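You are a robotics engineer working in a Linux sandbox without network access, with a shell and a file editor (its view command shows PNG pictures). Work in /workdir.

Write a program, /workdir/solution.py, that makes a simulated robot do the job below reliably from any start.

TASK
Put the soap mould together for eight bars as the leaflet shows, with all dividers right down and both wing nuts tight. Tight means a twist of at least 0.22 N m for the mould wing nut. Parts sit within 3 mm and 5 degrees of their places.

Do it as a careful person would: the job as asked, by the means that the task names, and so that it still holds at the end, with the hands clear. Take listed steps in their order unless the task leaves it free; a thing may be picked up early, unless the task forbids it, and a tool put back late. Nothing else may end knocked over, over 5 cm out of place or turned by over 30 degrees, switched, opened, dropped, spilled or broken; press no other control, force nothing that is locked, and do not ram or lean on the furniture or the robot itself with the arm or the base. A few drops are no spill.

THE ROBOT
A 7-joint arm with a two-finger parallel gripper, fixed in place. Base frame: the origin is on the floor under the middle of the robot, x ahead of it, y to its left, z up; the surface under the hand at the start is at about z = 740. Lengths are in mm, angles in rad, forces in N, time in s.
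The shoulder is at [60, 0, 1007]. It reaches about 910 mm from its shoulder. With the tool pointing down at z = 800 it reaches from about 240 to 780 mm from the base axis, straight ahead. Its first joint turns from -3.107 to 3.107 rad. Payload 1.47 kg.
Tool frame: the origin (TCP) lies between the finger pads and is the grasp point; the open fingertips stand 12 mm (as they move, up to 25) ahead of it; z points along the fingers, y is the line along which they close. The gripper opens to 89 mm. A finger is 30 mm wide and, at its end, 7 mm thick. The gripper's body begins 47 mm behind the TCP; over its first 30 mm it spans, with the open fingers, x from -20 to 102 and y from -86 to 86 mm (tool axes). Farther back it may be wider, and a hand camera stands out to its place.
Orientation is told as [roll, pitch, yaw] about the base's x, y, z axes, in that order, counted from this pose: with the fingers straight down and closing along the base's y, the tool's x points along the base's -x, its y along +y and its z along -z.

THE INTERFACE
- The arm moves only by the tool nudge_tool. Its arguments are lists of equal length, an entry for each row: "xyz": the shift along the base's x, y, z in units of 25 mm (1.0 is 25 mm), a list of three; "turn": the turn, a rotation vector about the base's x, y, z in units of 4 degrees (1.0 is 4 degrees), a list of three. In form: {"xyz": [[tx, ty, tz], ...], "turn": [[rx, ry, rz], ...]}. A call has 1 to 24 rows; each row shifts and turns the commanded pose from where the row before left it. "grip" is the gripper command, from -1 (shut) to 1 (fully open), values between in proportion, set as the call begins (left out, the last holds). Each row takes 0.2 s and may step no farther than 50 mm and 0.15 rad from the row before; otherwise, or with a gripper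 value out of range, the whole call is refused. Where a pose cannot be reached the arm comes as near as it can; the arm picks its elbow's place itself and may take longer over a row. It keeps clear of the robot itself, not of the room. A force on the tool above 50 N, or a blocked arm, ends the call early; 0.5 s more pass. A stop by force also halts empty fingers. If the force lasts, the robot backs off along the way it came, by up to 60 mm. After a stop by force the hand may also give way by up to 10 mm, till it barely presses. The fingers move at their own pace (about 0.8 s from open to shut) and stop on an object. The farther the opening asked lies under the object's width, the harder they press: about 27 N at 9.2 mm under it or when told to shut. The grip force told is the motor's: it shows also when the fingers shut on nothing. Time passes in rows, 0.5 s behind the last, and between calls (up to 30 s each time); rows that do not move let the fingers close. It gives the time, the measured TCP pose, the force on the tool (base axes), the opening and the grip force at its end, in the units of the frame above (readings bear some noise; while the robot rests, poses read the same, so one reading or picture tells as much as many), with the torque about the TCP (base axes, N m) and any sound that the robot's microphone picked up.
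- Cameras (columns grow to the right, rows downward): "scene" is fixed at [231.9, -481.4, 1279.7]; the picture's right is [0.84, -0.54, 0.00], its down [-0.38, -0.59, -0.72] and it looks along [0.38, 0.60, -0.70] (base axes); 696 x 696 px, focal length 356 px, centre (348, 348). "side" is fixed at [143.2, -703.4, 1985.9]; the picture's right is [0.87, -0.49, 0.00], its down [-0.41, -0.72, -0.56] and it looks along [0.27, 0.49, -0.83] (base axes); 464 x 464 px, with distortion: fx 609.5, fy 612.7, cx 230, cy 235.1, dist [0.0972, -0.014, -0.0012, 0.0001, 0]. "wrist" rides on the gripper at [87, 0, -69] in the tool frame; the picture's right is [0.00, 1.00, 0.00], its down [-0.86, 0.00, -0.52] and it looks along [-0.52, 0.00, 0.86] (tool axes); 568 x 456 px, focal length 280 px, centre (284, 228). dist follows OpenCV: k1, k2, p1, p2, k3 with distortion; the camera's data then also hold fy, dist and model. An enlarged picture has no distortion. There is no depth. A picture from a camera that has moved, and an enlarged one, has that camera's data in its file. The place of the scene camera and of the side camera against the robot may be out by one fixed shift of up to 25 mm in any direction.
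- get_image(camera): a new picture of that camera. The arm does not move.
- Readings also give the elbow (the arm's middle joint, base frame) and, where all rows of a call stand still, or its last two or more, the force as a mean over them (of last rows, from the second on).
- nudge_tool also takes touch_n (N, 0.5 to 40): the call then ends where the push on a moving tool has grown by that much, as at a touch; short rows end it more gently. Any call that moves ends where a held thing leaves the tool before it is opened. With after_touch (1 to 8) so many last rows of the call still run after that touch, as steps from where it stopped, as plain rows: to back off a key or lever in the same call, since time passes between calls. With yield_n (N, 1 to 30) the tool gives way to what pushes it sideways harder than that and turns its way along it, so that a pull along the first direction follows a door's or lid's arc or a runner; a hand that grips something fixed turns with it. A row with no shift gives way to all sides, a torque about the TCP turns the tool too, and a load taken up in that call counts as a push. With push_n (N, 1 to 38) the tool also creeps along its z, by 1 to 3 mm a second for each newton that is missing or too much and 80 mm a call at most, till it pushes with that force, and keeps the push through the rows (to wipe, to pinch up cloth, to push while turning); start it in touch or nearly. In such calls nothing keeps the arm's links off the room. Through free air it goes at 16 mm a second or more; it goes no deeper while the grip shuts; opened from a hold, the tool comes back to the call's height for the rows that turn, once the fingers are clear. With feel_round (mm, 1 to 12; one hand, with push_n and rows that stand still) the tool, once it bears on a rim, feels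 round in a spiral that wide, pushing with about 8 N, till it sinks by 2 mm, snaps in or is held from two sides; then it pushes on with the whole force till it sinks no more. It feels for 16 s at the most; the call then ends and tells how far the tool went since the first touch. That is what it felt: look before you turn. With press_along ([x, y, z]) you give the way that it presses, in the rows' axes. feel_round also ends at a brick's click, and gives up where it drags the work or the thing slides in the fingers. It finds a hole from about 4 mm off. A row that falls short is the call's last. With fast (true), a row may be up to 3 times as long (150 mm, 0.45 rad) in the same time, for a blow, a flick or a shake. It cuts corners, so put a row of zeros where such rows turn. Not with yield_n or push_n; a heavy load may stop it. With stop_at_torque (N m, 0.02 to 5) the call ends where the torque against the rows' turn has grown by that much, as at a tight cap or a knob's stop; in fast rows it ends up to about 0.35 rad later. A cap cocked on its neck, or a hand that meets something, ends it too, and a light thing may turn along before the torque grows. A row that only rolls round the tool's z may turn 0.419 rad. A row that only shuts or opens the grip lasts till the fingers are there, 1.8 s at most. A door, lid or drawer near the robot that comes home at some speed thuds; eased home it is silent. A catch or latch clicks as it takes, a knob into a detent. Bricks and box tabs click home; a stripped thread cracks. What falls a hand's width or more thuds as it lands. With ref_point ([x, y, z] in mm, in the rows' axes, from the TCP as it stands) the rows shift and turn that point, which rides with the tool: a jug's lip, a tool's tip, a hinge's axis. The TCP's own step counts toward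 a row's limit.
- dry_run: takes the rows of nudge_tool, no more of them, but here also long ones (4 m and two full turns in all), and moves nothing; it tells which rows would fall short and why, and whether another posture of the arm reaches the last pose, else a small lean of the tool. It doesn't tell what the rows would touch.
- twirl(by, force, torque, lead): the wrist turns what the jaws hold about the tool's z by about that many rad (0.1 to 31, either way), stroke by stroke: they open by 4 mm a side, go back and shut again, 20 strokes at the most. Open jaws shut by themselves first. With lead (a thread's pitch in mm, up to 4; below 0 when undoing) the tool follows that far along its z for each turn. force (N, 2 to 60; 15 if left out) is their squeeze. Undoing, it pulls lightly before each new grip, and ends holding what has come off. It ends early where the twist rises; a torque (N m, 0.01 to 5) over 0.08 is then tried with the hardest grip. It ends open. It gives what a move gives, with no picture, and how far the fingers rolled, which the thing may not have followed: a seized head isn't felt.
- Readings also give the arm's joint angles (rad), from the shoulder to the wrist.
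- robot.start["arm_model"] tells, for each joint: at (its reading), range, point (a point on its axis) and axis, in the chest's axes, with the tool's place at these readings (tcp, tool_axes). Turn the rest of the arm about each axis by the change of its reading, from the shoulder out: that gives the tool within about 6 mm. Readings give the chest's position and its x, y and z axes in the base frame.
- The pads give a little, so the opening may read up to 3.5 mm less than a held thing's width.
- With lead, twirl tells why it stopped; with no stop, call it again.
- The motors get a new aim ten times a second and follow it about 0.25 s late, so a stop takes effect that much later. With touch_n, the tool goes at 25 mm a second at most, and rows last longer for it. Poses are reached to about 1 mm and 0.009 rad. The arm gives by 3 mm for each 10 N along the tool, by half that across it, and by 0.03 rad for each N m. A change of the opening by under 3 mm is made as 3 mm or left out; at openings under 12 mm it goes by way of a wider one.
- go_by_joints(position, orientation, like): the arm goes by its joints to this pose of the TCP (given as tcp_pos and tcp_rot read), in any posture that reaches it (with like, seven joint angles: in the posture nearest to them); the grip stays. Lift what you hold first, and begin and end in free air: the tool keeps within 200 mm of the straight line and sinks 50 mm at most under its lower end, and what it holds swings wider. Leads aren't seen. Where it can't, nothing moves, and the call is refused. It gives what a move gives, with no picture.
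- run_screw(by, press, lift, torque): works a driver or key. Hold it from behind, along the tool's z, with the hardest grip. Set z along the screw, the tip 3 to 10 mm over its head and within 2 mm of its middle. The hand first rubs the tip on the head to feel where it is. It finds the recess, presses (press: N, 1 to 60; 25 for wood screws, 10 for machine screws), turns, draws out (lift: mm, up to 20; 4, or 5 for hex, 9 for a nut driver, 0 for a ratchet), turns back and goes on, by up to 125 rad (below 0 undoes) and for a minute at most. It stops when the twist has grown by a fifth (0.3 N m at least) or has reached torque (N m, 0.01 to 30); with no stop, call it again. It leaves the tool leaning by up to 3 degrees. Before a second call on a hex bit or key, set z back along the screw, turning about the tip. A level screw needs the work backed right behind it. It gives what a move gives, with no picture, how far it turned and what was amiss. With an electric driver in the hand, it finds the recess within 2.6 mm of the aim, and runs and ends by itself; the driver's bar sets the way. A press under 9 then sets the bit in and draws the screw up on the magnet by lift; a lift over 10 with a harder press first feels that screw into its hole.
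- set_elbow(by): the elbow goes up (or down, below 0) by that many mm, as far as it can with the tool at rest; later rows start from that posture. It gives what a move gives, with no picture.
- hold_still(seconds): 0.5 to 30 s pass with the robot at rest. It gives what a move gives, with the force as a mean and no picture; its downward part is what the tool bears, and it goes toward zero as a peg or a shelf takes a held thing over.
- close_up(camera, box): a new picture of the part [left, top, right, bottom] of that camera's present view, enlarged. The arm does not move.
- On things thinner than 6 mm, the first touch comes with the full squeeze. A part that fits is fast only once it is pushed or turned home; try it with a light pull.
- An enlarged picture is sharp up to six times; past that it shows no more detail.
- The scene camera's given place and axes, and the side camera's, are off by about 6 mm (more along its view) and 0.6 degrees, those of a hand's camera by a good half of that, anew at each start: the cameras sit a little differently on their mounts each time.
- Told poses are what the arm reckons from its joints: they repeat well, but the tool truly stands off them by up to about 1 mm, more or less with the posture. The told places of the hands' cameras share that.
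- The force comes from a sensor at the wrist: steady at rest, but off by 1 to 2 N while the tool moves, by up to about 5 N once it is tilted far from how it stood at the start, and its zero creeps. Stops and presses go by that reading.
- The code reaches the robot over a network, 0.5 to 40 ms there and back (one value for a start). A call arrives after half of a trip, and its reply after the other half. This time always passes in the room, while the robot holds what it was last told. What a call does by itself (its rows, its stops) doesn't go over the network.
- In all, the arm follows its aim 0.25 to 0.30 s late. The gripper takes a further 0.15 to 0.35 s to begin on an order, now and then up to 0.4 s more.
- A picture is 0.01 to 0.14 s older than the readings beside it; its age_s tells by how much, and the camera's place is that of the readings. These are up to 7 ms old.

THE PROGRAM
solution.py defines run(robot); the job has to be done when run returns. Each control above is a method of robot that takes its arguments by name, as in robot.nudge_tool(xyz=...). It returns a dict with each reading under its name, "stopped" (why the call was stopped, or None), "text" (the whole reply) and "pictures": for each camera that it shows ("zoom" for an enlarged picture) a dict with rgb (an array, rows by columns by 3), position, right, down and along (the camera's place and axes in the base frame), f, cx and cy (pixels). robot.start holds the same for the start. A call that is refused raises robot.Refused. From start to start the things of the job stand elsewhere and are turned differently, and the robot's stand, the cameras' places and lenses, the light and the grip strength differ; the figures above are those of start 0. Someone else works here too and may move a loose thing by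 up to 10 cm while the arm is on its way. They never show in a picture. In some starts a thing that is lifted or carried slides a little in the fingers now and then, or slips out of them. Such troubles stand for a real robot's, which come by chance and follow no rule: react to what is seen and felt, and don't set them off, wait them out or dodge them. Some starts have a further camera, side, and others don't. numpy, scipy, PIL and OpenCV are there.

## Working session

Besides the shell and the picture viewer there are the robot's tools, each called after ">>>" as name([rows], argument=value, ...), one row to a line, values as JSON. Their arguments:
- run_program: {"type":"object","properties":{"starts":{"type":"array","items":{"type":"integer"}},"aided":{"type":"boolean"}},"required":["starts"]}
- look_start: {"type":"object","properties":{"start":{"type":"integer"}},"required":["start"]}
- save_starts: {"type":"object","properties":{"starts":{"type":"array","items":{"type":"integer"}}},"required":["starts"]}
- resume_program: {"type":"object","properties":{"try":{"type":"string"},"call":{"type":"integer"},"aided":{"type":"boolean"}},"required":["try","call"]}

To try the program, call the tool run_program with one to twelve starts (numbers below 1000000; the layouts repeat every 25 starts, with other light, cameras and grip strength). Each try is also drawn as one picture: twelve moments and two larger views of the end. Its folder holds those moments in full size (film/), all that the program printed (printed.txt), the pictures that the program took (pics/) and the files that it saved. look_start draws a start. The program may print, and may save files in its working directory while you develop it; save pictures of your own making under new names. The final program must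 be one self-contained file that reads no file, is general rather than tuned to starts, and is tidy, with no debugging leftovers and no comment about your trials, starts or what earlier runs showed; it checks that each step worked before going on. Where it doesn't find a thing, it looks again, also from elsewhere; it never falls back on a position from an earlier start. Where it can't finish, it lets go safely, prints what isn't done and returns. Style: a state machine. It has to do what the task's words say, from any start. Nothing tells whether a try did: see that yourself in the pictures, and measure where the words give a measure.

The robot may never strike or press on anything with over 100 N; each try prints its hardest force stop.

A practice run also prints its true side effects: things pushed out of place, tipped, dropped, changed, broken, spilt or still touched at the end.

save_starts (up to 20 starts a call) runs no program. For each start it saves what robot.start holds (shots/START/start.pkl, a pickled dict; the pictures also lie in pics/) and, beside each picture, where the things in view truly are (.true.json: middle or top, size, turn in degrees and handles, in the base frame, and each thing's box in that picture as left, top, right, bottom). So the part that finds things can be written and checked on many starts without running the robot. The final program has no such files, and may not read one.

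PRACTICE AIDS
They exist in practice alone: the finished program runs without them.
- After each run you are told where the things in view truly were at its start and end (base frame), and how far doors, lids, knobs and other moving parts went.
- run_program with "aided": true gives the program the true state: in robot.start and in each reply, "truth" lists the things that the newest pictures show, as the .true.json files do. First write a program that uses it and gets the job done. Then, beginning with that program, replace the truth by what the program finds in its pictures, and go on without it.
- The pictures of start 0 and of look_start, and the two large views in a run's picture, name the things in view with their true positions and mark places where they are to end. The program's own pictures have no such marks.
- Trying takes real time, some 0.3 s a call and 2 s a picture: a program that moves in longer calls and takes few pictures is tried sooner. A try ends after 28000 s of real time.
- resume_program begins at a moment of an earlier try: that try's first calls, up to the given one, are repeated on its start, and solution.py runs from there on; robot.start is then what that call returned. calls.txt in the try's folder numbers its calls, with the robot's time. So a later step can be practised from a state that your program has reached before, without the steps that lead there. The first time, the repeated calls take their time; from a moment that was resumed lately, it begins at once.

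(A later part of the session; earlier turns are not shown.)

>>> run_program(starts=[55,61,76,77,78,79,83,84])

```text
start 55: the program ran to its end; ended at 1936 s after 1175 calls; force stops 0; side effects: none; picture: runs/035_start55/film.png
truly, at the start (base frame, mm): soap mould base middle [602.0, 12.0, 786.0], turned -5.0 degrees; long mould side middle [435.0, 448.0, 768.0], turned -120.0 degrees; long mould side middle [379.0, 68.0, 768.0], turned -105.0 degrees; short mould end middle [535.0, -187.0, 771.0], turned -180.0 degrees; short mould end middle [535.0, -363.0, 771.0], turned 0.0 degrees; long divider middle [535.0, 332.0, 771.0], turned -90.0 degrees; cross divider middle [535.0, -231.0, 771.0], turned 0.0 degrees; cross divider middle [535.0, -275.0, 771.0], turned 0.0 degrees; cross divider middle [535.0, -319.0, 771.0], turned 0.0 degrees; teal clamp bar middle [767.0, 225.0, 750.0], turned 74.0 degrees; teal clamp bar middle [845.0, -190.0, 750.0], turned 20.0 degrees; mould wing nut middle [344.0, -333.0, 748.0], turned 177.0 degrees; mould wing nut middle [397.0, -301.0, 748.0], turned 9.0 degrees
truly, at the end (base frame, mm): soap mould base middle [603.0, 12.0, 786.0], turned -5.0 degrees; long mould side middle [610.0, 78.0, 783.0], turned 175.0 degrees; long mould side middle [597.0, -55.0, 783.0], turned 175.0 degrees; short mould end middle [712.0, 1.0, 786.0], turned 85.0 degrees; short mould end middle [496.0, 22.0, 786.0], turned -95.0 degrees; long divider middle [603.0, 12.0, 811.0], turned -6.0 degrees; cross divider middle [681.0, -155.0, 742.0], turned -3.0 degrees; cross divider middle [535.0, -180.0, 768.0], turned 0.0 degrees; cross divider middle [533.0, -370.0, 768.0], turned 0.0 degrees; teal clamp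 bar middle [767.0, 225.0, 750.0], turned 74.0 degrees; teal clamp bar middle [845.0, -190.0, 750.0], turned 20.0 degrees; mould wing nut middle [344.0, -333.0, 748.0], turned 177.0 degrees; mould wing nut middle [397.0, -301.0, 748.0], turned 9.0 degrees; soap mould leaflet middle [939.0, 108.0, 873.0], turned -84.0 degrees
Setback: the part has left the fingers
Setback: the part has left the fingers
Setback: the arm falls short of a pose
Setback: the short end has to be gripped anew
Setback: the long divider does not find its second groove
Setback: the long divider has to be gripped anew
Setback: the part has left the fingers
Setback: the part has left the fingers
Setback: a cross divider has no room round it for the fingers
Setback: a cross divider is not where it was
Setback: a cross divider has no room round it for the fingers
Setback: a cross divider has no room round it for the fingers
Setback: a cross divider has no room round it for the fingers
Setback: a cross divider has no room round it for the fingers
Setback: a cross divider has no room round it for the fingers
Setback: a cross divider has no room round it for the fingers
Setback: a cross divider has no room round it for the fingers
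Setback: the fingers met something beside the cross divider
Setback: the part has left the fingers
Not done: a cross divider, a cross divider, a cross divider, a clamp bar, a clamp bar, a wing nut, a wing nut

start 61: the program ran to its end; ended at 1434 s after 851 calls; force stops 0; side effects: none; picture: runs/035_start61/film.png
truly, at the start (base frame, mm): soap mould base middle [655.0, -9.0, 786.0], turned 8.0 degrees; long mould side middle [406.0, 246.0, 768.0], turned -101.0 degrees; long mould side middle [585.0, 332.0, 774.0], turned 90.0 degrees; short mould end middle [535.0, -187.0, 771.0], turned -180.0 degrees; short mould end middle [535.0, -363.0, 771.0], turned 0.0 degrees; long divider middle [535.0, 332.0, 771.0], turned -90.0 degrees; cross divider middle [535.0, -231.0, 771.0], turned 0.0 degrees; cross divider middle [535.0, -275.0, 771.0], turned 0.0 degrees; cross divider middle [535.0, -319.0, 771.0], turned 0.0 degrees; teal clamp bar middle [712.0, 244.0, 750.0], turned -21.0 degrees; teal clamp bar middle [718.0, -301.0, 750.0], turned -137.0 degrees; mould wing nut middle [464.0, -431.0, 748.0], turned -34.0 degrees; mould wing nut middle [541.0, -472.0, 749.0], turned -21.0 degrees
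truly, at the end (base frame, mm): soap mould base middle [620.0, -13.0, 786.0], turned 8.0 degrees; long mould side middle [612.0, 53.0, 783.0], turned -172.0 degrees; long mould side middle [630.0, -79.0, 783.0], turned 8.0 degrees; short mould end middle [727.0, 1.0, 786.0], turned 98.0 degrees; short mould end middle [514.0, -27.0, 786.0], turned -82.0 degrees; long divider middle [621.0, -13.0, 786.0], turned -172.0 degrees; cross divider middle [621.0, -13.0, 786.0], turned -82.0 degrees; cross divider middle [672.0, -7.0, 786.0], turned 98.0 degrees; cross divider middle [569.0, -20.0, 786.0], turned -82.0 degrees; teal clamp bar middle [499.0, -30.0, 813.0], turned -82.0 degrees; teal clamp bar middle [742.0, 2.0, 813.0], turned 97.0 degrees; mould wing nut middle [499.0, -29.0, 832.0], turned -124.0 degrees; mould wing nut middle [741.0, 3.0, 832.0], turned 89.0 degrees; soap mould leaflet middle [933.0, 17.0, 873.0], turned -91.0 degrees
Setback: the part has left the fingers
Setback: the part has left the fingers
The mould is together.

start 76: the program ran to its end; ended at 1617 s after 993 calls; force stops 0; side effects: none; picture: runs/035_start76/film.png
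truly, at the start (base frame, mm): soap mould base middle [590.0, -1.0, 786.0], turned 30.0 degrees; long mould side middle [729.0, 339.0, 768.0], turned -100.0 degrees; long mould side middle [381.0, 279.0, 772.0], turned -152.0 degrees; short mould end middle [535.0, -187.0, 771.0], turned -180.0 degrees; short mould end middle [535.0, -363.0, 771.0], turned 0.0 degrees; long divider middle [535.0, 332.0, 771.0], turned -90.0 degrees; cross divider middle [535.0, -231.0, 771.0], turned 0.0 degrees; cross divider middle [535.0, -275.0, 771.0], turned 0.0 degrees; cross divider middle [535.0, -319.0, 771.0], turned 0.0 degrees; teal clamp bar middle [636.0, 307.0, 750.0], turned -93.0 degrees; teal clamp bar middle [708.0, -234.0, 750.0], turned -165.0 degrees; mould wing nut middle [530.0, -491.0, 748.0], turned 10.0 degrees; mould wing nut middle [477.0, -424.0, 749.0], turned 20.0 degrees
truly, at the end (base frame, mm): soap mould base middle [590.0, 0.0, 786.0], turned 30.0 degrees; long mould side middle [623.0, -59.0, 783.0], turned 30.0 degrees; long mould side middle [557.0, 58.0, 783.0], turned -150.0 degrees; short mould end middle [683.0, 54.0, 786.0], turned -60.0 degrees; short mould end middle [496.0, -54.0, 786.0], turned -60.0 degrees; long divider middle [590.0, 0.0, 786.0], turned -150.0 degrees; cross divider middle [590.0, -1.0, 786.0], turned 120.0 degrees; cross divider middle [544.0, -26.0, 786.0], turned -60.0 degrees; cross divider middle [635.0, 26.0, 786.0], turned -60.0 degrees; teal clamp bar middle [484.0, -62.0, 813.0], turned 121.0 degrees; teal clamp bar middle [695.0, 61.0, 813.0], turned 120.0 degrees; mould wing nut middle [696.0, 61.0, 832.0], turned -114.0 degrees; mould wing nut middle [484.0, -61.0, 832.0], turned 51.0 degrees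; soap mould leaflet middle [946.0, 61.0, 873.0], turned -89.0 degrees
Setback: the part has left the fingers
Setback: the part has left the fingers
Setback: a long divider is not where it was
Setback: the part has left the fingers
Setback: the part has left the fingers
Setback: the fingers have not closed on the wing nut
Setback: a wing nut is not where it was
The mould is together.

start 77: the program ran to its end; ended at 1746 s after 1077 calls; force stops 0; side effects: none; picture: runs/035_start77/film.png
truly, at the start (base frame, mm): soap mould base middle [586.0, 31.0, 786.0], turned -87.0 degrees; long mould side middle [485.0, 332.0, 774.0], turned -90.0 degrees; long mould side middle [354.0, 214.0, 768.0], turned -118.0 degrees; short mould end middle [535.0, -187.0, 771.0], turned -180.0 degrees; short mould end middle [535.0, -363.0, 771.0], turned 0.0 degrees; long divider middle [535.0, 332.0, 771.0], turned -90.0 degrees; cross divider middle [535.0, -231.0, 771.0], turned 0.0 degrees; cross divider middle [535.0, -275.0, 771.0], turned 0.0 degrees; cross divider middle [535.0, -319.0, 771.0], turned 0.0 degrees; teal clamp bar middle [780.0, 247.0, 750.0], turned 19.0 degrees; teal clamp bar middle [672.0, -227.0, 750.0], turned -84.0 degrees; mould wing nut middle [395.0, -508.0, 748.0], turned -56.0 degrees; mould wing nut middle [600.0, -423.0, 748.0], turned -49.0 degrees
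truly, at the end (base frame, mm): soap mould base middle [586.0, 29.0, 786.0], turned -88.0 degrees; long mould side middle [653.0, 32.0, 783.0], turned 92.0 degrees; long mould side middle [519.0, 27.0, 783.0], turned -88.0 degrees; short mould end middle [582.0, 137.0, 786.0], turned -178.0 degrees; short mould end middle [589.0, -79.0, 786.0], turned 2.0 degrees; long divider middle [586.0, 30.0, 786.0], turned -88.0 degrees; cross divider middle [586.0, 29.0, 786.0], turned 2.0 degrees; cross divider middle [584.0, 81.0, 786.0], turned 2.0 degrees; cross divider middle [589.0, -22.0, 786.0], turned -177.0 degrees; teal clamp bar middle [582.0, 151.0, 813.0], turned 2.0 degrees; teal clamp bar middle [590.0, -92.0, 813.0], turned 2.0 degrees; mould wing nut middle [581.0, 151.0, 832.0], turned -114.0 degrees; mould wing nut middle [590.0, -93.0, 832.0], turned -131.0 degrees; soap mould leaflet middle [848.0, -89.0, 873.0], turned -78.0 degrees
Setback: the part has left the fingers
Setback: the part has left the fingers
Setback: the part has left the fingers
Setback: the cross divider does not find its groove
Setback: the cross divider has to be gripped anew
Setback: the part has left the fingers
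The mould is together.

start 78: the program ran to its end; ended at 1481 s after 893 calls; force stops 0; side effects: none; picture: runs/035_start78/film.png
truly, at the start (base frame, mm): soap mould base middle [518.0, 84.0, 786.0], turned 178.0 degrees; long mould side middle [437.0, 350.0, 768.0], turned -97.0 degrees; long mould side middle [635.0, 432.0, 774.0], turned 90.0 degrees; short mould end middle [585.0, -87.0, 771.0], turned -180.0 degrees; short mould end middle [585.0, -263.0, 771.0], turned 0.0 degrees; long divider middle [585.0, 432.0, 771.0], turned -90.0 degrees; cross divider middle [585.0, -131.0, 771.0], turned 0.0 degrees; cross divider middle [585.0, -175.0, 771.0], turned 0.0 degrees; cross divider middle [585.0, -219.0, 771.0], turned 0.0 degrees; teal clamp bar middle [783.0, 211.0, 750.0], turned -17.0 degrees; teal clamp bar middle [758.0, -153.0, 750.0], turned 70.0 degrees; mould wing nut middle [597.0, -394.0, 748.0], turned -18.0 degrees; mould wing nut middle [597.0, -295.0, 747.0], turned -167.0 degrees
truly, at the end (base frame, mm): soap mould base middle [518.0, 84.0, 786.0], turned 179.0 degrees; long mould side middle [520.0, 152.0, 783.0], turned 179.0 degrees; long mould side middle [517.0, 17.0, 783.0], turned -1.0 degrees; short mould end middle [410.0, 87.0, 786.0], turned -91.0 degrees; short mould end middle [626.0, 82.0, 786.0], turned 89.0 degrees; long divider middle [518.0, 85.0, 786.0], turned -1.0 degrees; cross divider middle [538.0, -38.0, 742.0], turned -3.0 degrees; cross divider middle [570.0, 83.0, 786.0], turned 89.0 degrees; cross divider middle [466.0, 85.0, 786.0], turned -91.0 degrees; teal clamp bar middle [783.0, 211.0, 750.0], turned -17.0 degrees; teal clamp bar middle [758.0, -153.0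, 750.0], turned 70.0 degrees; mould wing nut middle [597.0, -394.0, 748.0], turned -18.0 degrees; mould wing nut middle [597.0, -295.0, 747.0], turned -167.0 degrees
Setback: the part has left the fingers
Setback: the part has left the fingers
Setback: the part has left the fingers
Setback: the part has left the fingers
Setback: the long divider has to be gripped anew
Setback: the part has left the fingers
Setback: the cross divider does not find its second groove
Setback: the cross divider has to be gripped anew
Setback: a cross divider has no room round it for the fingers
Setback: a cross divider has no room round it for the fingers
Setback: a cross divider has no room round it for the fingers
Setback: a cross divider has no room round it for the fingers
Setback: a cross divider has no room round it for the fingers
Setback: a cross divider has no room round it for the fingers
Setback: a cross divider has no room round it for the fingers
Setback: a cross divider has no room round it for the fingers
Setback: a cross divider has no room round it for the fingers
Setback: a cross divider has no room round it for the fingers
Setback: a cross divider has no room round it for the fingers
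Setback: a cross divider has no room round it for the fingers
Setback: a cross divider has no room round it for the fingers
Setback: a cross divider has no room round it for the fingers
Setback: a cross divider has no room round it for the fingers
Setback: a cross divider has no room round it for the fingers
Setback: a cross divider has no room round it for the fingers
Setback: a cross divider has no room round it for the fingers
Setback: a cross divider has no room round it for the fingers
Not done: a cross divider, a clamp bar, a clamp bar, a wing nut, a wing nut

start 79: the program ran to its end; ended at 1287 s after 766 calls; force stops 0; side effects: none; picture: runs/035_start79/film.png
truly, at the start (base frame, mm): soap mould base middle [566.0, 24.0, 786.0], turned -175.0 degrees; long mould side middle [298.0, 240.0, 768.0], turned 73.0 degrees; long mould side middle [585.0, 282.0, 774.0], turned 90.0 degrees; short mould end middle [535.0, -237.0, 771.0], turned -180.0 degrees; short mould end middle [535.0, -413.0, 771.0], turned 0.0 degrees; long divider middle [535.0, 282.0, 771.0], turned -90.0 degrees; cross divider middle [535.0, -281.0, 771.0], turned 0.0 degrees; cross divider middle [535.0, -325.0, 771.0], turned 0.0 degrees; cross divider middle [535.0, -369.0, 771.0], turned 0.0 degrees; teal clamp bar middle [723.0, 340.0, 750.0], turned -34.0 degrees; teal clamp bar middle [735.0, -334.0, 750.0], turned 106.0 degrees; mould wing nut middle [439.0, -454.0, 748.0], turned -69.0 degrees; mould wing nut middle [514.0, -486.0, 748.0], turned -3.0 degrees
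truly, at the end (base frame, mm): soap mould base middle [566.0, 25.0, 786.0], turned -175.0 degrees; long mould side middle [572.0, -42.0, 783.0], turned 5.0 degrees; long mould side middle [560.0, 91.0, 783.0], turned -175.0 degrees; short mould end middle [674.0, 34.0, 786.0], turned 95.0 degrees; short mould end middle [458.0, 15.0, 786.0], turned -85.0 degrees; long divider middle [566.0, 25.0, 786.0], turned -175.0 degrees; cross divider middle [618.0, 29.0, 786.0], turned -85.0 degrees; cross divider middle [514.0, 20.0, 786.0], turned -85.0 degrees; cross divider middle [567.0, 24.0, 786.0], turned -85.0 degrees; teal clamp bar middle [688.0, 36.0, 813.0], turned -86.0 degrees; teal clamp bar middle [443.0, 14.0, 813.0], turned 95.0 degrees; mould wing nut middle [444.0, 14.0, 832.0], turned -111.0 degrees; mould wing nut middle [687.0, 35.0, 832.0], turned 91.0 degrees; soap mould leaflet middle [882.0, -14.0, 873.0], turned -91.0 degrees
Setback: the part has left the fingers
Setback: the part has left the fingers
The mould is together.

start 83: the program ran to its end; ended at 1423 s after 828 calls; force stops 0; side effects: none; picture: runs/035_start83/film.png
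truly, at the start (base frame, mm): soap mould base middle [484.0, 200.0, 786.0], turned -167.0 degrees; long mould side middle [402.0, 368.0, 768.0], turned -175.0 degrees; long mould side middle [585.0, 532.0, 774.0], turned 90.0 degrees; short mould end middle [535.0, 13.0, 771.0], turned -180.0 degrees; short mould end middle [535.0, -163.0, 771.0], turned 0.0 degrees; long divider middle [535.0, 532.0, 771.0], turned -90.0 degrees; cross divider middle [535.0, -31.0, 771.0], turned 0.0 degrees; cross divider middle [535.0, -75.0, 771.0], turned 0.0 degrees; cross divider middle [535.0, -119.0, 771.0], turned 0.0 degrees; teal clamp bar middle [740.0, 408.0, 750.0], turned 56.0 degrees; teal clamp bar middle [664.0, -97.0, 750.0], turned 73.0 degrees; mould wing nut middle [319.0, -240.0, 748.0], turned -46.0 degrees; mould wing nut middle [731.0, -261.0, 748.0], turned -88.0 degrees
truly, at the end (base frame, mm): soap mould base middle [484.0, 200.0, 786.0], turned -167.0 degrees; long mould side middle [469.0, 266.0, 783.0], turned -167.0 degrees; long mould side middle [500.0, 135.0, 783.0], turned 13.0 degrees; short mould end middle [379.0, 175.0, 786.0], turned -77.0 degrees; short mould end middle [589.0, 224.0, 786.0], turned 103.0 degrees; long divider middle [485.0, 199.0, 786.0], turned 13.0 degrees; cross divider middle [542.0, 608.0, 766.0], turned -180.0 degrees; cross divider middle [433.0, 187.0, 786.0], turned -77.0 degrees; cross divider middle [324.0, -128.0, 742.0], turned 159.0 degrees; teal clamp bar middle [740.0, 408.0, 750.0], turned 56.0 degrees; teal clamp bar middle [664.0, -97.0, 750.0], turned 73.0 degrees; mould wing nut middle [319.0, -240.0, 748.0], turned -46.0 degrees; mould wing nut middle [731.0, -261.0, 748.0], turned -88.0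 degrees
Setback: the part has left the fingers
Setback: a cross divider has no room round it for the fingers
Setback: a cross divider has no room round it for the fingers
Setback: the part has left the fingers
Setback: the part has left the fingers
Setback: a cross divider has no room round it for the fingers
Setback: a cross divider is not where it was
Setback: not to be found: short end
Setback: a cross divider is not where it was
Setback: the part has left the fingers
Setback: a cross divider is not where it was
Not done: a cross divider, a cross divider, a clamp bar, a clamp bar, a wing nut, a wing nut

start 84: the program ran to its end; ended at 1922 s after 1162 calls; force stops 0; side effects: none; picture: runs/035_start84/film.png
truly, at the start (base frame, mm): soap mould base middle [446.0, 84.0, 786.0], turned 4.0 degrees; long mould side middle [435.0, 406.0, 768.0], turned -90.0 degrees; long mould side middle [585.0, 382.0, 774.0], turned 90.0 degrees; short mould end middle [535.0, -137.0, 771.0], turned -180.0 degrees; short mould end middle [535.0, -313.0, 771.0], turned 0.0 degrees; long divider middle [535.0, 382.0, 771.0], turned -90.0 degrees; cross divider middle [535.0, -181.0, 771.0], turned 0.0 degrees; cross divider middle [535.0, -225.0, 771.0], turned 0.0 degrees; cross divider middle [535.0, -269.0, 771.0], turned 0.0 degrees; teal clamp bar middle [673.0, 317.0, 750.0], turned -86.0 degrees; teal clamp bar middle [826.0, -237.0, 750.0], turned -151.0 degrees; mould wing nut middle [311.0, -374.0, 748.0], turned -107.0 degrees; mould wing nut middle [345.0, -253.0, 748.0], turned -106.0 degrees
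truly, at the end (base frame, mm): soap mould base middle [445.0, 84.0, 786.0], turned 5.0 degrees; long mould side middle [440.0, 151.0, 783.0], turned 5.0 degrees; long mould side middle [451.0, 17.0, 783.0], turned 5.0 degrees; short mould end middle [337.0, 76.0, 786.0], turned -85.0 degrees; short mould end middle [552.0, 93.0, 786.0], turned 95.0 degrees; long divider middle [445.0, 84.0, 786.0], turned -175.0 degrees; cross divider middle [496.0, 88.0, 786.0], turned -85.0 degrees; cross divider middle [394.0, 80.0, 786.0], turned -85.0 degrees; cross divider middle [446.0, 84.0, 786.0], turned -85.0 degrees; teal clamp bar middle [322.0, 75.0, 813.0], turned 94.0 degrees; teal clamp bar middle [566.0, 94.0, 813.0], turned -85.0 degrees; mould wing nut middle [323.0, 74.0, 832.0], turned -106.0 degrees; mould wing nut middle [566.0, 94.0, 832.0], turned 81.0 degrees
Setback: the part has left the fingers
Setback: the part has left the fingers
Setback: the short end has to be gripped anew
Setback: a short end is not where it was
Setback: the part has left the fingers
Setback: the part has left the fingers
Setback: the part has left the fingers
Setback: the part has left the fingers
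Setback: the part has left the fingers
The mould is together.
```

```bash
cd /workdir; for s in 55 78 83; do echo "=== $s"; grep -E "^(== approach|== slide|DROP|!!|== search|== press|== find|== reset)|best v\[[0-9]+, [0-9]+\] " runs/035_start$s/log.txt | cut -c1-120 | tail -48; done
```

```text
=== 55
!! Setback: a cross divider has no room round it for the fingers
  best v[83, 84] CD 230/230 e78 [696.87 -122.61 740.84 | -91.02 -0.00 -5.19] d[-0.46  1.16  0.49 -1.02 -0.03 -0.  ]
== slide #666
!! Setback: a cross divider has no room round it for the fingers
  best v[85, 86] CD 166/231 e70 [685.47 -122.41 741.37 | -90.22 -0.08 -5.23] d[ 0.3   0.63 -0.07 -0.22  0.03 -0.08]
== slide #680
!! Setback: a cross divider has no room round it for the fingers
  best v[87, 88] CD 174/232 e71 [697.37 -122.62 740.43 | -91.22 -0.13 -5.30] d[-0.08  1.57 -0.22 -1.22  0.07 -0.13]
== slide #694
!! Setback: a cross divider has no room round it for the fingers
  best v[89, 90] CD 161/230 e70 [685.63 -122.28 741.19 | -90.52 -0.01 -5.27] d[-0.55  0.81  0.08 -0.52 -0.03 -0.02]
== slide #708
!! Setback: a cross divider has no room round it for the fingers
  best v[91, 92] CD 169/231 e70 [698.12 -123.08 741.43 | -90.20 -0.09 -5.31] d[ 0.41  0.57 -0.16 -0.2   0.04 -0.09]
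== slide #722
!! Setback: a cross divider has no room round it for the fingers
  best v[93, 94] CD 165/229 e69 [687.16 -119.32 741.38 | -90.30 -0.11 -5.35] d[-0.76  0.62 -0.01 -0.3   0.04 -0.11]
== slide #737
!! Setback: a cross divider has no room round it for the fingers
  best v[95, 96] CD 196/230 e75 [682.92 -128.53 740.72 | -91.24 -0.15 -5.26] d[-0.56  1.28 -0.97 -1.24 -0.09 -0.15]
== approach #751 CD c13.8 [516.88 383.45 799.25 | -90.00 53.82 -179.99]
!! Setback: the fingers met something beside the cross divider
== search #761
== approach #774 CD c3.0 [534.51 -166.05 790.01 | -30.70 0.00 0.08]
  best v[105, 106] CD 252/253 e78 [534.19 -168.40 789.51 | -28.33 -0.00 0.06] d[-0.32 -1.76 -1.63  2.37  0.01 -0.02]
== approach #801 CD c3.0 [534.82 -383.61 790.01 | 30.70 0.00 0.08]
DROP CD at [534.23 -378.55 793.68 | 22.12 0.51 0.12] in base [ 33.69 385.99   9.51]
DROP did not fall
  best v[110, 111] CD 220/305 e84 [533.20 -381.89 789.73 | 29.40 0.02 -0.05] d[-1.62  1.34 -1.13 -1.3  -0.05 -0.12]
== approach #833 LD c0.0 [461.01 331.44 787.54 | -36.18 0.00 90.01]
DROP LD at [471.47 331.42 882.22 | -17.88 0.04 89.89] in base [ 151.88 -306.38   99.75]
!! Setback: the part has left the fingers
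== search #850
== approach #863 SE c0.0 [351.27 154.63 790.00 | 0.00 0.00 28.00]
  best v[121, 122] SE 197/200 e33 [350.60 154.05 789.59 | -0.64 -0.01 28.24] d[-0.86 -0.19 -0.41 -0.64 -0.01  0.24]
== approach #891 SE c0.0 [351.27 -155.23 790.00 | 0.00 0.00 -28.00]
  best v[126, 127] SE 200/200 e36 [351.00 -155.14 789.51 | -0.64 -0.11 -28.15] d[-0.28 -0.05 -0.49 -0.64 -0.11 -0.15]
== approach #919 LS c17.0 [406.35 477.93 874.00 | 101.00 -90.00 0.00]
  best v[131, 132] LS 84/92 e84 [404.26 476.42 873.80 | 78.13 -89.04 22.31] d[-0.2   2.34  1.08 -0.56  0.19 -0.94]
== approach #947 LS c6.7 [361.86 447.38 796.00 | 0.00 0.00 -79.00]
  best v[136, 137] LS 392/396 e79 [361.70 447.21 795.71 | -2.91 -0.09 -78.84] d[ 0.13 -0.19 -0.29 -2.91 -0.09  0.15]
== approach #974 LS c0.0 seat
== approach #1011 SE c0.0 seat
== press_home #1046
== approach #1057 SE c0.0 seat
== press_home #1090
== approach #1101 LD c0.0 seat
!! Not done: a cross divider, a cross divider, a cross divider, a clamp bar, a clamp bar, a wing nut, a wing nut
=== 78
== slide #669
!! Setback: a cross divider has no room round it for the fingers
  best v[98, 99] CD 203/203 e83 [530.54 -12.76 742.11 | 89.48 0.05 176.53] d[ 0.63  0.11  0.21 -0.52  0.04 -0.05]
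== slide #683
!! Setback: a cross divider has no room round it for the fingers
  best v[100, 101] CD 202/202 e81 [542.75 -12.86 742.49 | 89.09 0.02 176.69] d[ 0.19  0.49 -0.01 -0.91  0.16 -0.02]
== slide #697
!! Setback: a cross divider has no room round it for the fingers
  best v[102, 103] CD 194/194 e83 [531.02 -11.89 743.00 | 88.36 -0.03 176.68] d[ 1.57  1.    0.68 -1.64 -0.01  0.03]
== slide #712
!! Setback: a cross divider has no room round it for the fingers
  best v[104, 105] CD 197/197 e83 [517.75 -12.24 742.68 | 88.88 -0.02 176.71] d[ 2.73  0.68 -0.62 -1.12  0.03  0.02]
== slide #726
!! Setback: a cross divider has no room round it for the fingers
  best v[106, 107] CD 194/194 e83 [529.03 -12.08 742.63 | 88.78 0.01 176.65] d[ 0.21  0.63 -0.16 -1.22 -0.06 -0.01]
== slide #740
!! Setback: a cross divider has no room round it for the fingers
  best v[108, 109] CD 198/198 e83 [517.16 -12.06 742.63 | 89.01 -0.00 176.65] d[ 1.28  0.63  0.04 -0.99 -0.    0.  ]
== slide #755
!! Setback: a cross divider has no room round it for the fingers
  best v[110, 111] CD 205/205 e83 [529.38 -12.65 742.11 | 89.81 0.16 176.72] d[-0.94  0.11 -0.24 -0.19  0.07 -0.16]
== slide #769
!! Setback: a cross divider has no room round it for the fingers
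  best v[112, 113] CD 201/201 e82 [540.89 -12.73 742.42 | 88.95 -0.01 176.61] d[-0.32  0.42 -0.06 -1.05 -0.1   0.01]
== slide #783
!! Setback: a cross divider has no room round it for the fingers
  best v[114, 115] CD 199/199 e83 [527.84 -12.43 742.60 | 88.85 0.01 176.70] d[ 2.65  0.6  -0.16 -1.15  0.09 -0.01]
== slide #797
!! Setback: a cross divider has no room round it for the fingers
  best v[116, 117] CD 203/203 e82 [539.53 -12.61 741.24 | 90.51 0.05 176.66] d[-0.3  -0.76 -0.16  0.51 -0.05 -0.05]
== slide #811
!! Setback: a cross divider has no room round it for the fingers
  best v[118, 119] CD 206/206 e83 [527.76 -12.77 741.99 | 89.97 0.15 176.67] d[ 1.04 -0.01 -0.52 -0.03  0.02 -0.15]
== slide #825
!! Setback: a cross divider has no room round it for the fingers
  best v[120, 121] CD 199/199 e82 [539.61 -12.67 741.18 | 90.67 0.09 176.76] d[ 0.37 -0.82  0.27  0.67  0.09 -0.09]
== slide #839
!! Setback: a cross divider has no room round it for the fingers
  best v[122, 123] CD 206/206 e83 [527.53 -12.93 742.50 | 89.47 0.21 176.73] d[ 1.27  0.5  -0.12 -0.53 -0.03 -0.21]
== slide #855
!! Setback: a cross divider has no room round it for the fingers
  best v[124, 125] CD 201/201 e82 [539.23 -12.73 741.29 | 90.43 0.05 176.81] d[-0.09 -0.71  0.3   0.43  0.08 -0.05]
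== slide #869
!! Setback: a cross divider has no room round it for the fingers
  best v[126, 127] CD 201/201 e82 [527.84 -12.59 742.50 | 88.91 0.05 176.77] d[ 0.37  0.5  -0.38 -1.09 -0.04 -0.05]
== slide #883
!! Setback: a cross divider has no room round it for the fingers
!! Not done: a cross divider, a clamp bar, a clamp bar, a wing nut, a wing nut
=== 83
!! Setback: the part has left the fingers
== search #253
== approach #266 CD c0.0 seat
== press_home #299
== approach #310 CD c0.0 seat
DROP CD at [439.31 190.16 864.99 | -0.17 0.36 103.18] in base [-45.63   0.17  79.  ]
DROP did not fall
== press_home #344
== slide #355
!! Setback: a cross divider has no room round it for the fingers
  best v[52, 53] CD 227/227 e79 [573.96 103.68 742.17 | -90.18 -0.14 18.08] d[-1.81 -0.17  0.61 -0.18 -0.01 -0.14]
== slide #370
!! Setback: a cross divider has no room round it for the fingers
  best v[54, 55] CD 227/227 e76 [683.30 104.14 741.52 | -90.71 -0.09 18.02] d[-0.2   0.48  0.24 -0.71  0.06 -0.09]
== approach #385 CD c12.0 [516.84 583.43 799.25 | -90.00 53.82 179.96]
DROP CD at [683.64 104.20 761.68 | -89.89 0.15 18.22] in base [ 174.32 -165.03    0.37]
!! Setback: the part has left the fingers
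== search #399
== approach #440 CD c13.3 [516.84 583.43 799.25 | 90.00 -53.82 -0.04]
DROP CD at [619.34 131.39 862.26 | 89.84 -6.09 -144.71] in base [ 125.5  -121.57  101.16]
!! Setback: the part has left the fingers
== search #457
== slide #470
!! Setback: a cross divider has no room round it for the fingers
  best v[74, 75] CD 26/245 e6 [679.96 109.18 766.77 | -53.18 -0.44 37.53] d[-0.26 -4.89 -3.12  9.93 -0.4  -0.14]
!! Setback: a cross divider is not where it was
== search #484
!! Setback: not to be found: short end
== approach #544 CD c3.0 [534.64 34.16 790.01 | -30.70 0.00 -0.01]
  best v[97, 98] CD 215/215 e49 [533.62 32.09 790.04 | -28.23 0.08 -0.01] d[-1.02 -1.79 -1.03  2.47  0.07  0.04]
== approach #571 CD c3.0 [534.60 -183.39 790.01 | 30.70 0.00 -0.01]
  best v[102, 103] CD 127/200 e45 [533.94 -181.06 789.84 | 28.49 0.04 0.02] d[-0.66  1.92 -1.34 -2.21  0.05  0.  ]
!! Setback: a cross divider is not where it was
== search #600
== approach #639 CD c3.0 seat
== press_home #672
== approach #683 CD c3.0 seat
DROP CD at [542.63 -162.06 907.21 | -26.99 0.44 175.50] in base [ -21.85 -355.74  122.7 ]
!! Setback: the part has left the fingers
== search #699
== approach #712 CD c14.6 [516.84 583.43 799.25 | 90.00 -53.82 -0.04]
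  best v[130, 131] CD 77/263 e28 [515.96 582.35 807.36 | 89.97 -56.10 0.31] d[6.03 5.5  1.08 0.26 0.2  2.28]
!! Setback: a cross divider is not where it was
== search #741
== approach #755 CD c7.5 [521.63 -14.79 802.48 | 90.00 59.30 89.99]
  best v[139, 140] CD 203/235 e62 [520.86 -12.70 804.62 | 88.28 62.18 88.10] d[-0.77  2.9  -0.77 -0.07 -0.88 -2.89]
== approach #785 CD c8.7 seat
!! Not done: a cross divider, a cross divider, a clamp bar, a clamp bar, a wing nut, a wing nut
```

View /workdir/runs/035_start78/film.png

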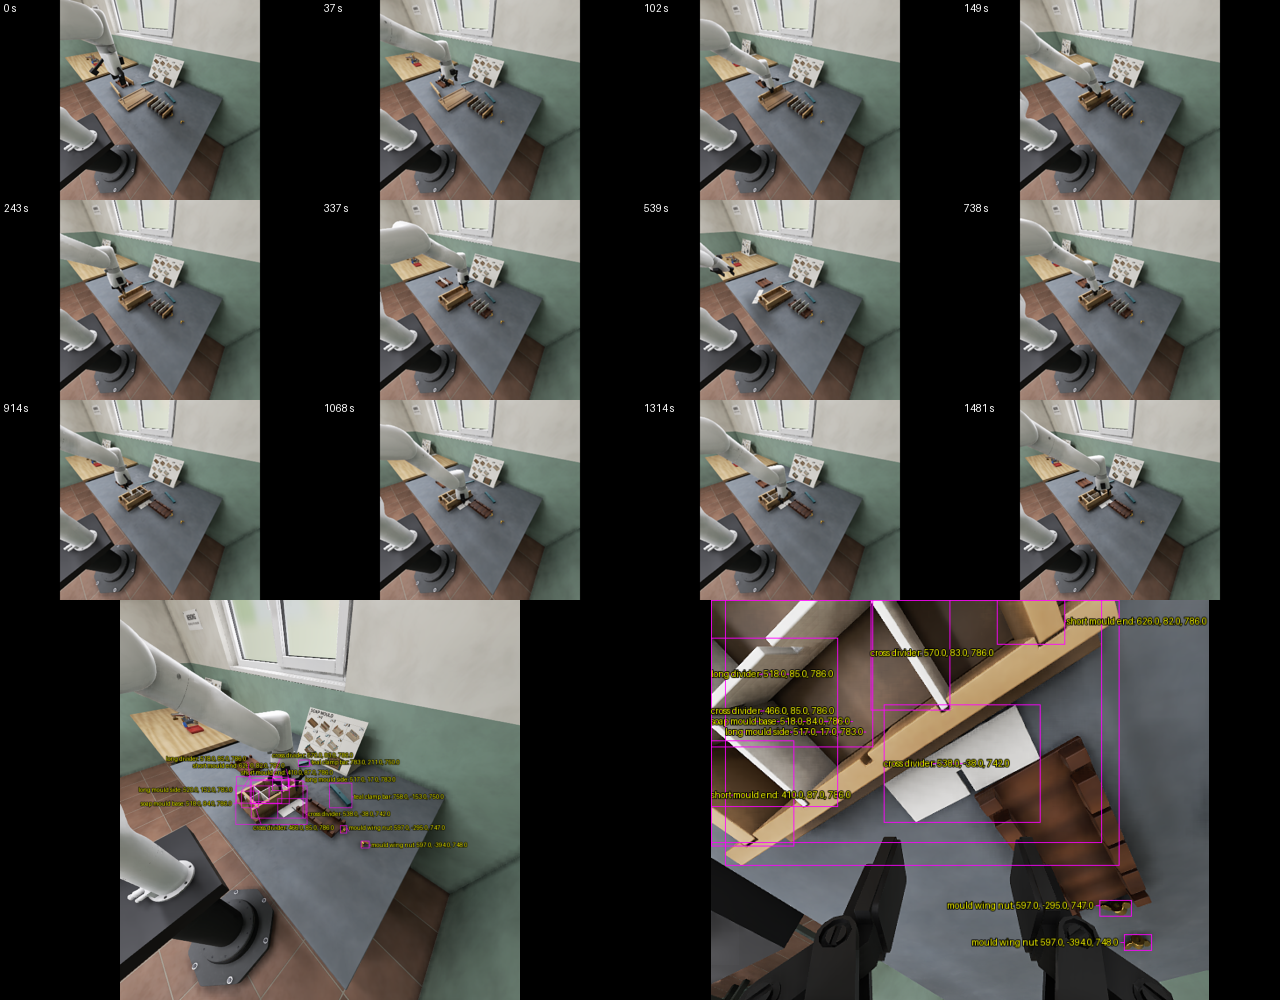

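```bash
cd /workdir; grep -E "^(== approach|== slide|DROP|!!|== search|== press|== find|== reset)|best v\[[0-9]+, [0-9]+\] " runs/035_start55/log.txt | cut -c1-120 | tail -62 | head -16;  W=130 ./lg runs/035_start55 | sed -n '/== approach #751/,/== approach #774/p' | grep -v " s by" | grep -v '^ #7[6-9]'; W=130 ./lg runs/035_start55 | sed -n '/== inspect #8[12]/,/== search #850/p' | grep -v " s by"
```

```text
!! Setback: the part has left the fingers
== search #504
== approach #518 CD c0.0 seat
== press_home #580
== approach #591 CD c0.0 seat
DROP CD at [604.44 -7.81 905.08 | 0.17 0.19 -99.81] in base [ -3.61  17.93 119.39]
!! Setback: the part has left the fingers
== search #606
== slide #623
!! Setback: a cross divider has no room round it for the fingers
  best v[77, 78] CD 12/228 e1 [689.30 -115.29 760.79 | 72.75 0.08 174.67] d[ 0.21 -4.29  2.3  10.05 -0.17  0.08]
!! Setback: a cross divider is not where it was
== search #638
== slide #651
!! Setback: a cross divider has no room round it for the fingers
  best v[83, 84] CD 230/230 e78 [696.87 -122.61 740.84 | -91.02 -0.00 -5.19] d[-0.46  1.16  0.49 -1.02 -0.03 -0.  ]
== approach #751 CD c13.8 [516.88 383.45 799.25 | -90.00 53.82 -179.99]
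 #752 n1 grip=0.28 p 661.7 -76.3 837.9 F -0.4 0.0 0.0 M -0.01 -0.04 0.00 o56.7 e 0.1 -0.0 0.2
 #753 n3 p 664.7 -152.2 856.1 F -0.3 0.5 0.1 M -0.07 -0.06 -0.01 o56.7 e 0.2 -0.3 0.4
 #754 n2 p 664.5 -151.6 820.7 F -0.5 0.0 0.2 M -0.01 -0.08 0.01 o56.7 e -0.0 0.3 0.2
 best v[97] CD 108/124 e41 [682.86 -128.58 741.93 | -89.93 -0.16 -5.20] d[-0.05 0.07 -0.06 0.07 -0.07 -0.15]
 best v[97] CD 62/124 e1 [692.63 -129.46 741.97 | -89.94 -0.19 -5.19] d[9.81 -0.01 0.01 -0.01 -0.01 -0.04]
== take #755
 #756 n2 p 668.4 -152.3 801.6 F -0.5 0.0 0.2 M -0.01 -0.07 0.00 o56.7 e 0.1 0.1 -0.2
 #757 n10 touch=5 p 671.9 -152.8 786.6 F -0.4 -0.5 0.5 M -0.01 -0.03 0.01 o56.7 TOUCH7: e 0.4 -0.2 0.1
!! Setback: the fingers met something beside the cross divider
== recover #757
 #758 h secon=0.5 p 672.0 -152.7 786.7 F -0.6 -0.3 0.4 M -0.01 -0.04 0.02 o56.7 
 #759 n1 p 672.0 -152.7 786.7 F -0.5 -0.1 0.3 M -0.01 -0.03 0.02 o56.7 e 0.5 -0.1 0.0
== search #761
 fit v[98, 99, 100, 101] B 265/563 e234 d[0.31 -1.13 -0.21 0.2 0.03 0.07]
 fit v[98, 99, 100, 101] B 266/561 e233 d[0 0.28 0.02 -0.01 -0.02 -0.04]; LS 202/225 e24 d[-0.12 0.23 0.09 0.06 0 0.02]; LS 23/526
 best v[98, 99, 100, 101] CB 397/483 e60 [844.71 -190.48 759.66 | 0.15 0.19 19.88] d[-0.15 0.03 -0.12 0.09 -0.05 -0.02]
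 best v[98, 99, 100, 101] CB 401/483 e64 [844.81 -190.48 759.54 | 0.23 0.18 19.88] d[0.1 -0.03 -0.12 0.08 -0.01 0.]
 best v[98, 99, 100, 101] CB 182/185 e22 [767.25 226.07 759.37 | 0.08 0.25 -105.66] d[-1.43 -0.19 -0.07 0.08 0.34 -0.03]
 best v[98, 99, 100, 101] CD 356/496 e166 [682.06 -130.07 741.73 | -89.84 -0.03 -3.36] d[-0.66 0.2 -1.55 0.1 -1.83 0.13]
 best v[98, 99, 100, 101] CD 180/496 e0 [688.30 -130.43 741.75 | -89.92 0.01 -3.36] d[6.24 -0.02 0 -0.08 0 0.04]
 best v[98, 99, 100, 101] LS 29/519 e6 [596.56 -54.32 809.78 | -0.18 -0.50 -5.57] d[596.56 -54.32 809.78 -0.2 -0.5 -5.57]
 rect LS 0.55 [591.76 -129.72 757.53 | 91.15 -1.15 -3.64]
 best v[98, 99, 100, 101] LS 1065/1197 e690 [592.14 -126.79 748.60 | 112.32 -0.91 -3.11] d[0.01 -8.99 -2.76 21.18 0.47 -0.34]
 best v[98, 99, 100, 101] LS 612/1168 e553 [592.91 -116.67 754.69 | 108.10 -1.15 -2.44] d[-0.31 -7.06 -54.59 -0.29 -177.02 27.35]
 best v[98, 99, 100, 101] LS 901/1191 e563 [594.82 -75.13 768.80 | 71.38 0.92 176.85] d[5.16 -4.43 4.39 -19.49 -0.47 0.15]
 rect LS 0.73 [592.51 -125.15 746.94 | 117.39 -1.21 -3.40]
 best v[98, 99, 100, 101] LS 1128/1196 e694 [594.64 -75.07 770.16 | 66.96 0.93 176.86] d[-0.35 -2.43 -55.18 -0.58 -179.77 6.82]
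 best v[98, 99, 100, 101] LS 505/1373 e261 [596.52 -73.85 783.66 | 64.00 -5.42 176.27] d[0.28 -4.98 -53.61 0.61 -179.25 5.16]
 best v[98, 99, 100, 101] LS 495/704 e4 [605.41 -126.67 747.27 | -114.58 0.49 177.02] d[-0.68 5.24 -54.68 -175.11 0.49 0.28]
 rect LS 0.33 [512.20 -8.36 852.60 | -0.12 0.51 -90.21]
 best v[98, 99, 100, 101] LS 41/192 e10 [512.53 -9.55 796.04 | 179.78 0.82 -90.35] d[1.69 0.46 -56.54 179.91 -0.21 -0.49]
 best v[98, 99, 100, 101] LS 61/504 e18 [596.73 -55.96 791.17 | -179.32 0.44 36.68] d[0.43 -0.52 -58.12 0.31 -179.97 -0.73]
 best v[98, 99, 100, 101] LS 45/387 e11 [582.73 -44.77 858.10 | 1.20 0.39 -132.45] d[2.18 0.35 0.51 0.05 0.15 -0.08]
 rect LS 0.50 [577.02 -88.55 877.05 | -29.12 -50.04 13.72]
 best v[98, 99, 100, 101] LS 87/403 e9 [576.38 -89.68 880.69 | -27.26 -50.79 14.56] d[2.22 -2.3 2.18 2.51 -0.91 0.12]
 best v[98, 99, 100, 101] LS 97/416 e25 [582.26 -57.16 833.84 | -144.49 -45.87 11.65] d[-1.41 1.7 -54.47 -179.09 1.05 -0.91]
 best v[98, 99, 100, 101] LS 29/46 e29 [577.54 -98.03 855.50 | 145.63 -62.99 28.27] d[-7.52 -1.71 -55.18 1.27 -179.47 2.96]
 rect LS 0.52 [588.05 -58.15 874.52 | 179.56 88.85 -3.34]
 best v[98, 99, 100, 101] LS 34/46 e34 [643.68 -61.27 877.41 | 0.15 89.18 -4.30] d[-1.77 0.3 -55.77 -178.46 -0.02 -0.51]
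 best v[98, 99, 100, 101] LS 40/46 e40 [539.55 -175.71 880.52 | -25.22 -88.73 22.70] d[-2.74 0.02 -55.84 0.17 -179.93 -4.36]
 best v[98, 99, 100, 101] LS 42/46 e42 [607.57 -179.71 880.25 | -46.13 88.81 -49.13] d[-4.21 -0.28 -0.88 1.03 0.34 0.27]
 rect LS 0.65 [592.62 -81.58 838.70 | 139.97 80.00 -41.48]
 best v[98, 99, 100, 101] LS 26/46 e26 [649.67 -83.50 843.72 | -37.01 79.44 -39.14] d[2.69 0.6 -57.23 -179.3 -0.04 1.09]
 best v[98, 99, 100, 101] LS 14/46 e14 [559.03 -119.33 849.38 | 77.09 65.22 -107.86] d[-1.86 0.21 -0.16 1.89 -0.12 -0.31]
 best v[98, 99, 100, 101] LS 25/46 e25 [596.46 -90.88 834.21 | 147.52 -72.53 26.97] d[0.3 -1.28 0.23 -0.08 4.22 -179.12]
 best v[98, 99, 100, 101] LS 1128/1197 e693 [594.63 -75.09 770.24 | 66.80 0.91 176.86] d[0. 0.08 0.02 -0.16 0 0.01]
== choose #774
== approach #774 CD c3.0 [534.51 -166.05 790.01 | -30.70 0.00 0.08]
== inspect #824
 #825 n1 grip=1.0 p 511.1 -408.0 844.3 F -0.6 -0.1 -0.2 M 0.01 -0.09 -0.03 o88.8 e -0.6 0.2 0.1
 #826 n18 p 464.2 -399.9 879.5 F -0.2 0.5 0.2 M -0.07 -0.01 0.00 o88.8 e -0.1 0.3 -0.7
 #828 n1 p 464.3 -400.1 880.9 F -0.3 0.3 -0.1 M -0.06 -0.03 0.00 o88.8 e -0.0 0.1 0.7
 #830 n7 p 547.8 -293.0 880.5 F -0.2 -0.2 0.4 M -0.01 -0.01 0.03 o88.8 e 0.2 -0.0 0.3
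 #832 n1 p 548.3 -293.0 880.4 F -0.4 0.2 0.1 M -0.04 -0.05 0.01 o88.8 e 0.7 -0.0 0.2
 best v[110, 111] CD 220/305 e84 [533.20 -381.89 789.73 | 29.40 0.02 -0.05] d[-1.62 1.34 -1.13 -1.3 -0.05 -0.12]
== choose #833
== approach #833 LD c0.0 [461.01 331.44 787.54 | -36.18 0.00 90.01]
 #834 n1 grip=-0.59 p 548.2 -293.0 880.3 F -0.4 0.2 0.1 M -0.05 -0.05 0.01 o17.6 e 0.6 -0.0 0.1
 #835 n12 p 623.5 11.7 862.1 F -0.4 0.0 0.1 M -0.02 -0.06 0.01 o17.6 e -0.1 0.7 0.3
 #836 n1 p 623.4 11.3 862.3 F -0.6 0.0 0.0 M -0.01 -0.08 0.01 o17.6 e -0.2 0.3 0.5
 best v[112] LD 144/144 e24 [603.43 11.99 810.37 | -0.21 -0.06 -5.10] d[-0.28 -0.62 0.09 0 0.02 0.1]
== take #837
 #838 n2 p 623.0 10.2 843.5 F -0.3 0.1 0.1 M -0.03 -0.04 0.01 o17.6 e -0.3 -0.1 0.6
 #839 n10 touch=5 p 623.1 10.6 807.0 F -0.4 0.1 0.3 M -0.02 -0.06 0.02 o17.6 e -0.3 0.4 0.1
 #840 n1 grip=-1.0 p 623.1 10.6 807.0 F -0.5 0.1 0.4 M -0.01 -0.06 0.01 o4.0 e -0.3 0.4 0.1
 #841 n5 touch=15 p 623.4 10.6 832.2 F -0.3 0.0 -0.3 M -0.01 -0.05 0.00 o4.0 e 0.0 0.4 0.3
== put_down #841
 fit v[113] LD* 65/67 e21 d[0.14 -0.02 0.67 0 0.18 -0.03]
 #843 n23 p 472.8 350.9 897.9 F -0.5 0.2 -0.1 M -0.03 -0.06 0.01 o4.0 e -0.2 -0.1 0.5
 #844 n1 p 472.7 351.0 878.4 F -0.6 0.0 -0.4 M -0.02 -0.08 0.01 o4.0 e -0.3 -0.0 0.7
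DROP LD at [471.47 331.42 882.22 | -17.88 0.04 89.89] in base [151.88 -306.38 99.75]
 #845 n5 grip=-0.71 p 473.1 351.6 819.1 F -0.5 0.1 0.2 M -0.03 -0.06 0.01 o12.8 e 0.1 0.6 0.8
 #846 n1 grip=-1.0 p 473.1 351.6 819.1 F -0.5 0.1 0.1 M -0.03 -0.06 0.01 o0.0 e 0.1 0.6 0.8
!! Setback: the part has left the fingers
== recover #846
 #847 h secon=0.5 p 473.1 351.6 819.0 F -0.6 0.1 0.2 M -0.03 -0.06 0.01 o0.0 
 #848 n1 p 473.1 351.6 819.0 F -0.5 0.1 0.2 M -0.03 -0.06 0.00 o0.0 e 0.1 0.6 0.0
 #849 n1 grip=-0.82 p 473.0 351.5 820.1 F -0.4 0.1 0.1 M -0.02 -0.05 0.01 o8.0 e 0.0 0.5 1.1
 #850 n7 p 455.4 350.9 871.1 F -0.6 -0.1 0.0 M 0.00 -0.07 0.02 o8.0 e -0.5 0.1 -0.2
== search #850
```

```bash
cd /workdir; ./sv 4 1 035_start55:73n 035_start55:74n 035_start55:77n 035_start55:78n 035_start55:79n 035_start55:83n 035_start55:85n 035_start55:95n;  W=130 ./lg runs/035_start55 | sed -n '/== search #606/,/== search #638/p' | grep -v " s by" | grep -vE '^ #6(0[7-9]|1[0-9])' | tail -32
```

```text
 #620 n5 p 494.1 74.2 981.8 F -0.2 -0.2 0.1 M 0.01 -0.02 0.02 o88.4 e 0.4 0.1 -0.0
 #622 n1 p 494.1 74.2 981.7 F -0.2 -0.1 0.3 M -0.01 0.00 0.01 o88.4 e 0.4 0.1 -0.1
 fit v[73, 74, 75, 76] B 531/551 e237 d[0.23 -0.29 -0.79 0.05 -0.09 0.04]
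 fit v[73, 74, 75, 76] B 520/549 e228 d[-0.13 -0.11 0.24 0.02 -0.06 0.04]; LS 625/738 e79 d[0.3 0.33 -0.07 0.13 0 0.01]; LS 596/73
 best v[73, 74, 75, 76] CB 261/314 e33 [845.05 -190.46 759.66 | 0.37 0.37 19.66] d[0.18 -0.07 -0.12 0.3 0.13 -0.23]
 best v[73, 74, 75, 76] CB 266/319 e36 [844.87 -190.55 759.59 | 0.68 0.38 19.63] d[-0.2 -0.03 -0.07 0.31 0.01 -0.03]
 best v[73, 74, 75, 76] CB 275/337 e46 [766.78 225.09 759.48 | 0.04 -0.20 -105.56] d[-0.36 -0.38 0.04 0.04 -0.11 0.06]
 best v[73, 74, 75, 76] CB 279/341 e47 [766.73 225.05 759.52 | 0.08 -0.23 -105.56] d[0.05 -0.03 0.04 0.04 -0.04 0.]
 best v[73, 74, 75, 76] CD 362/450 e143 [588.59 -77.96 763.63 | 62.89 0.01 174.75] d[-0.18 0.18 -0.18 0.19 -0.14 0.16]
 best v[73, 74, 75, 76] CD 208/448 e6 [580.93 -77.00 762.65 | 64.24 -0.07 174.74] d[7.72 -0.99 -0.22 1.35 -0.05 0.07]
 best v[73, 74, 75, 76] CD 44/322 e0 [652.54 6.54 809.95 | -0.04 -0.66 -94.17] d[652.54 6.54 809.95 -0.57 -0.47 -94.18]
 best v[73, 74, 75, 76] CD 308/323 e12 [603.41 10.71 811.24 | -0.05 -0.03 -95.07] d[603.41 10.71 811.24 -0.07 0.02 -95.08]
== choose #623
== slide #623
!! Setback: a cross divider has no room round it for the fingers
 #624 n1 grip=-1.0 p 493.8 74.1 981.8 F -0.2 -0.2 0.2 M 0.01 -0.01 0.01 o0.0 e 0.1 0.0 -0.0
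 #625 n7 p 587.1 -99.9 849.3 F 0.0 0.0 0.7 M 0.00 -0.01 0.00 o0.0 e 0.6 -0.1 0.3
 #626 n3 p 586.0 -99.9 806.1 F -0.2 -0.1 0.3 M 0.01 -0.02 0.00 o0.0 e -0.5 -0.1 -0.1
 #627 n22 touch=3 p 586.4 -99.8 782.2 F -0.4 -0.4 0.7 M 0.01 -0.03 0.00 o0.0 TOUCH19: e -0.1 0.0 0.0
 #628 n3 p 587.3 -100.3 781.9 F -1.4 -0.6 5.2 M 0.05 0.07 0.01 o0.0 e 0.8 -0.5 2.7
 #629 n24 touch=12 p 652.2 -127.0 779.6 F -0.2 0.0 0.3 M -0.02 -0.04 0.00 o0.0 
 #630 n13 touch=12 p 688.0 -141.9 779.1 F -0.3 0.0 0.2 M 0.00 -0.04 0.00 o0.0 e -0.1 0.0 -0.1
 #631 n9 p 688.4 -141.8 830.0 F -0.2 -0.1 0.1 M 0.00 -0.02 0.00 o0.0 e 0.3 0.1 0.8
== inspect #631
 #632 n1 grip=1.0 p 687.9 -141.8 829.0 F -0.2 -0.1 0.3 M 0.01 -0.03 0.00 o88.8 e -0.2 0.1 -0.2
 #633 n5 p 631.9 -196.9 855.0 F 0.0 0.0 0.6 M 0.00 0.03 0.00 o88.8 e -0.3 0.0 0.3
 #634 n1 p 632.2 -197.0 855.1 F -0.1 0.0 0.1 M -0.02 0.00 0.00 o88.8 e 0.0 -0.1 0.4
 #636 n9 p 661.7 -64.8 854.7 F -0.2 0.0 0.4 M -0.02 -0.02 0.00 o88.8 e 0.2 0.2 0.0
 #637 n1 p 661.3 -64.7 854.8 F -0.4 0.0 0.3 M -0.02 -0.04 0.00 o88.8 e -0.2 0.3 0.1
 best v[77, 78] CD 12/228 e1 [689.30 -115.29 760.79 | 72.75 0.08 174.67] d[0.21 -4.29 2.3 10.05 -0.17 0.08]
!! Setback: a cross divider is not where it was
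== search #638
```

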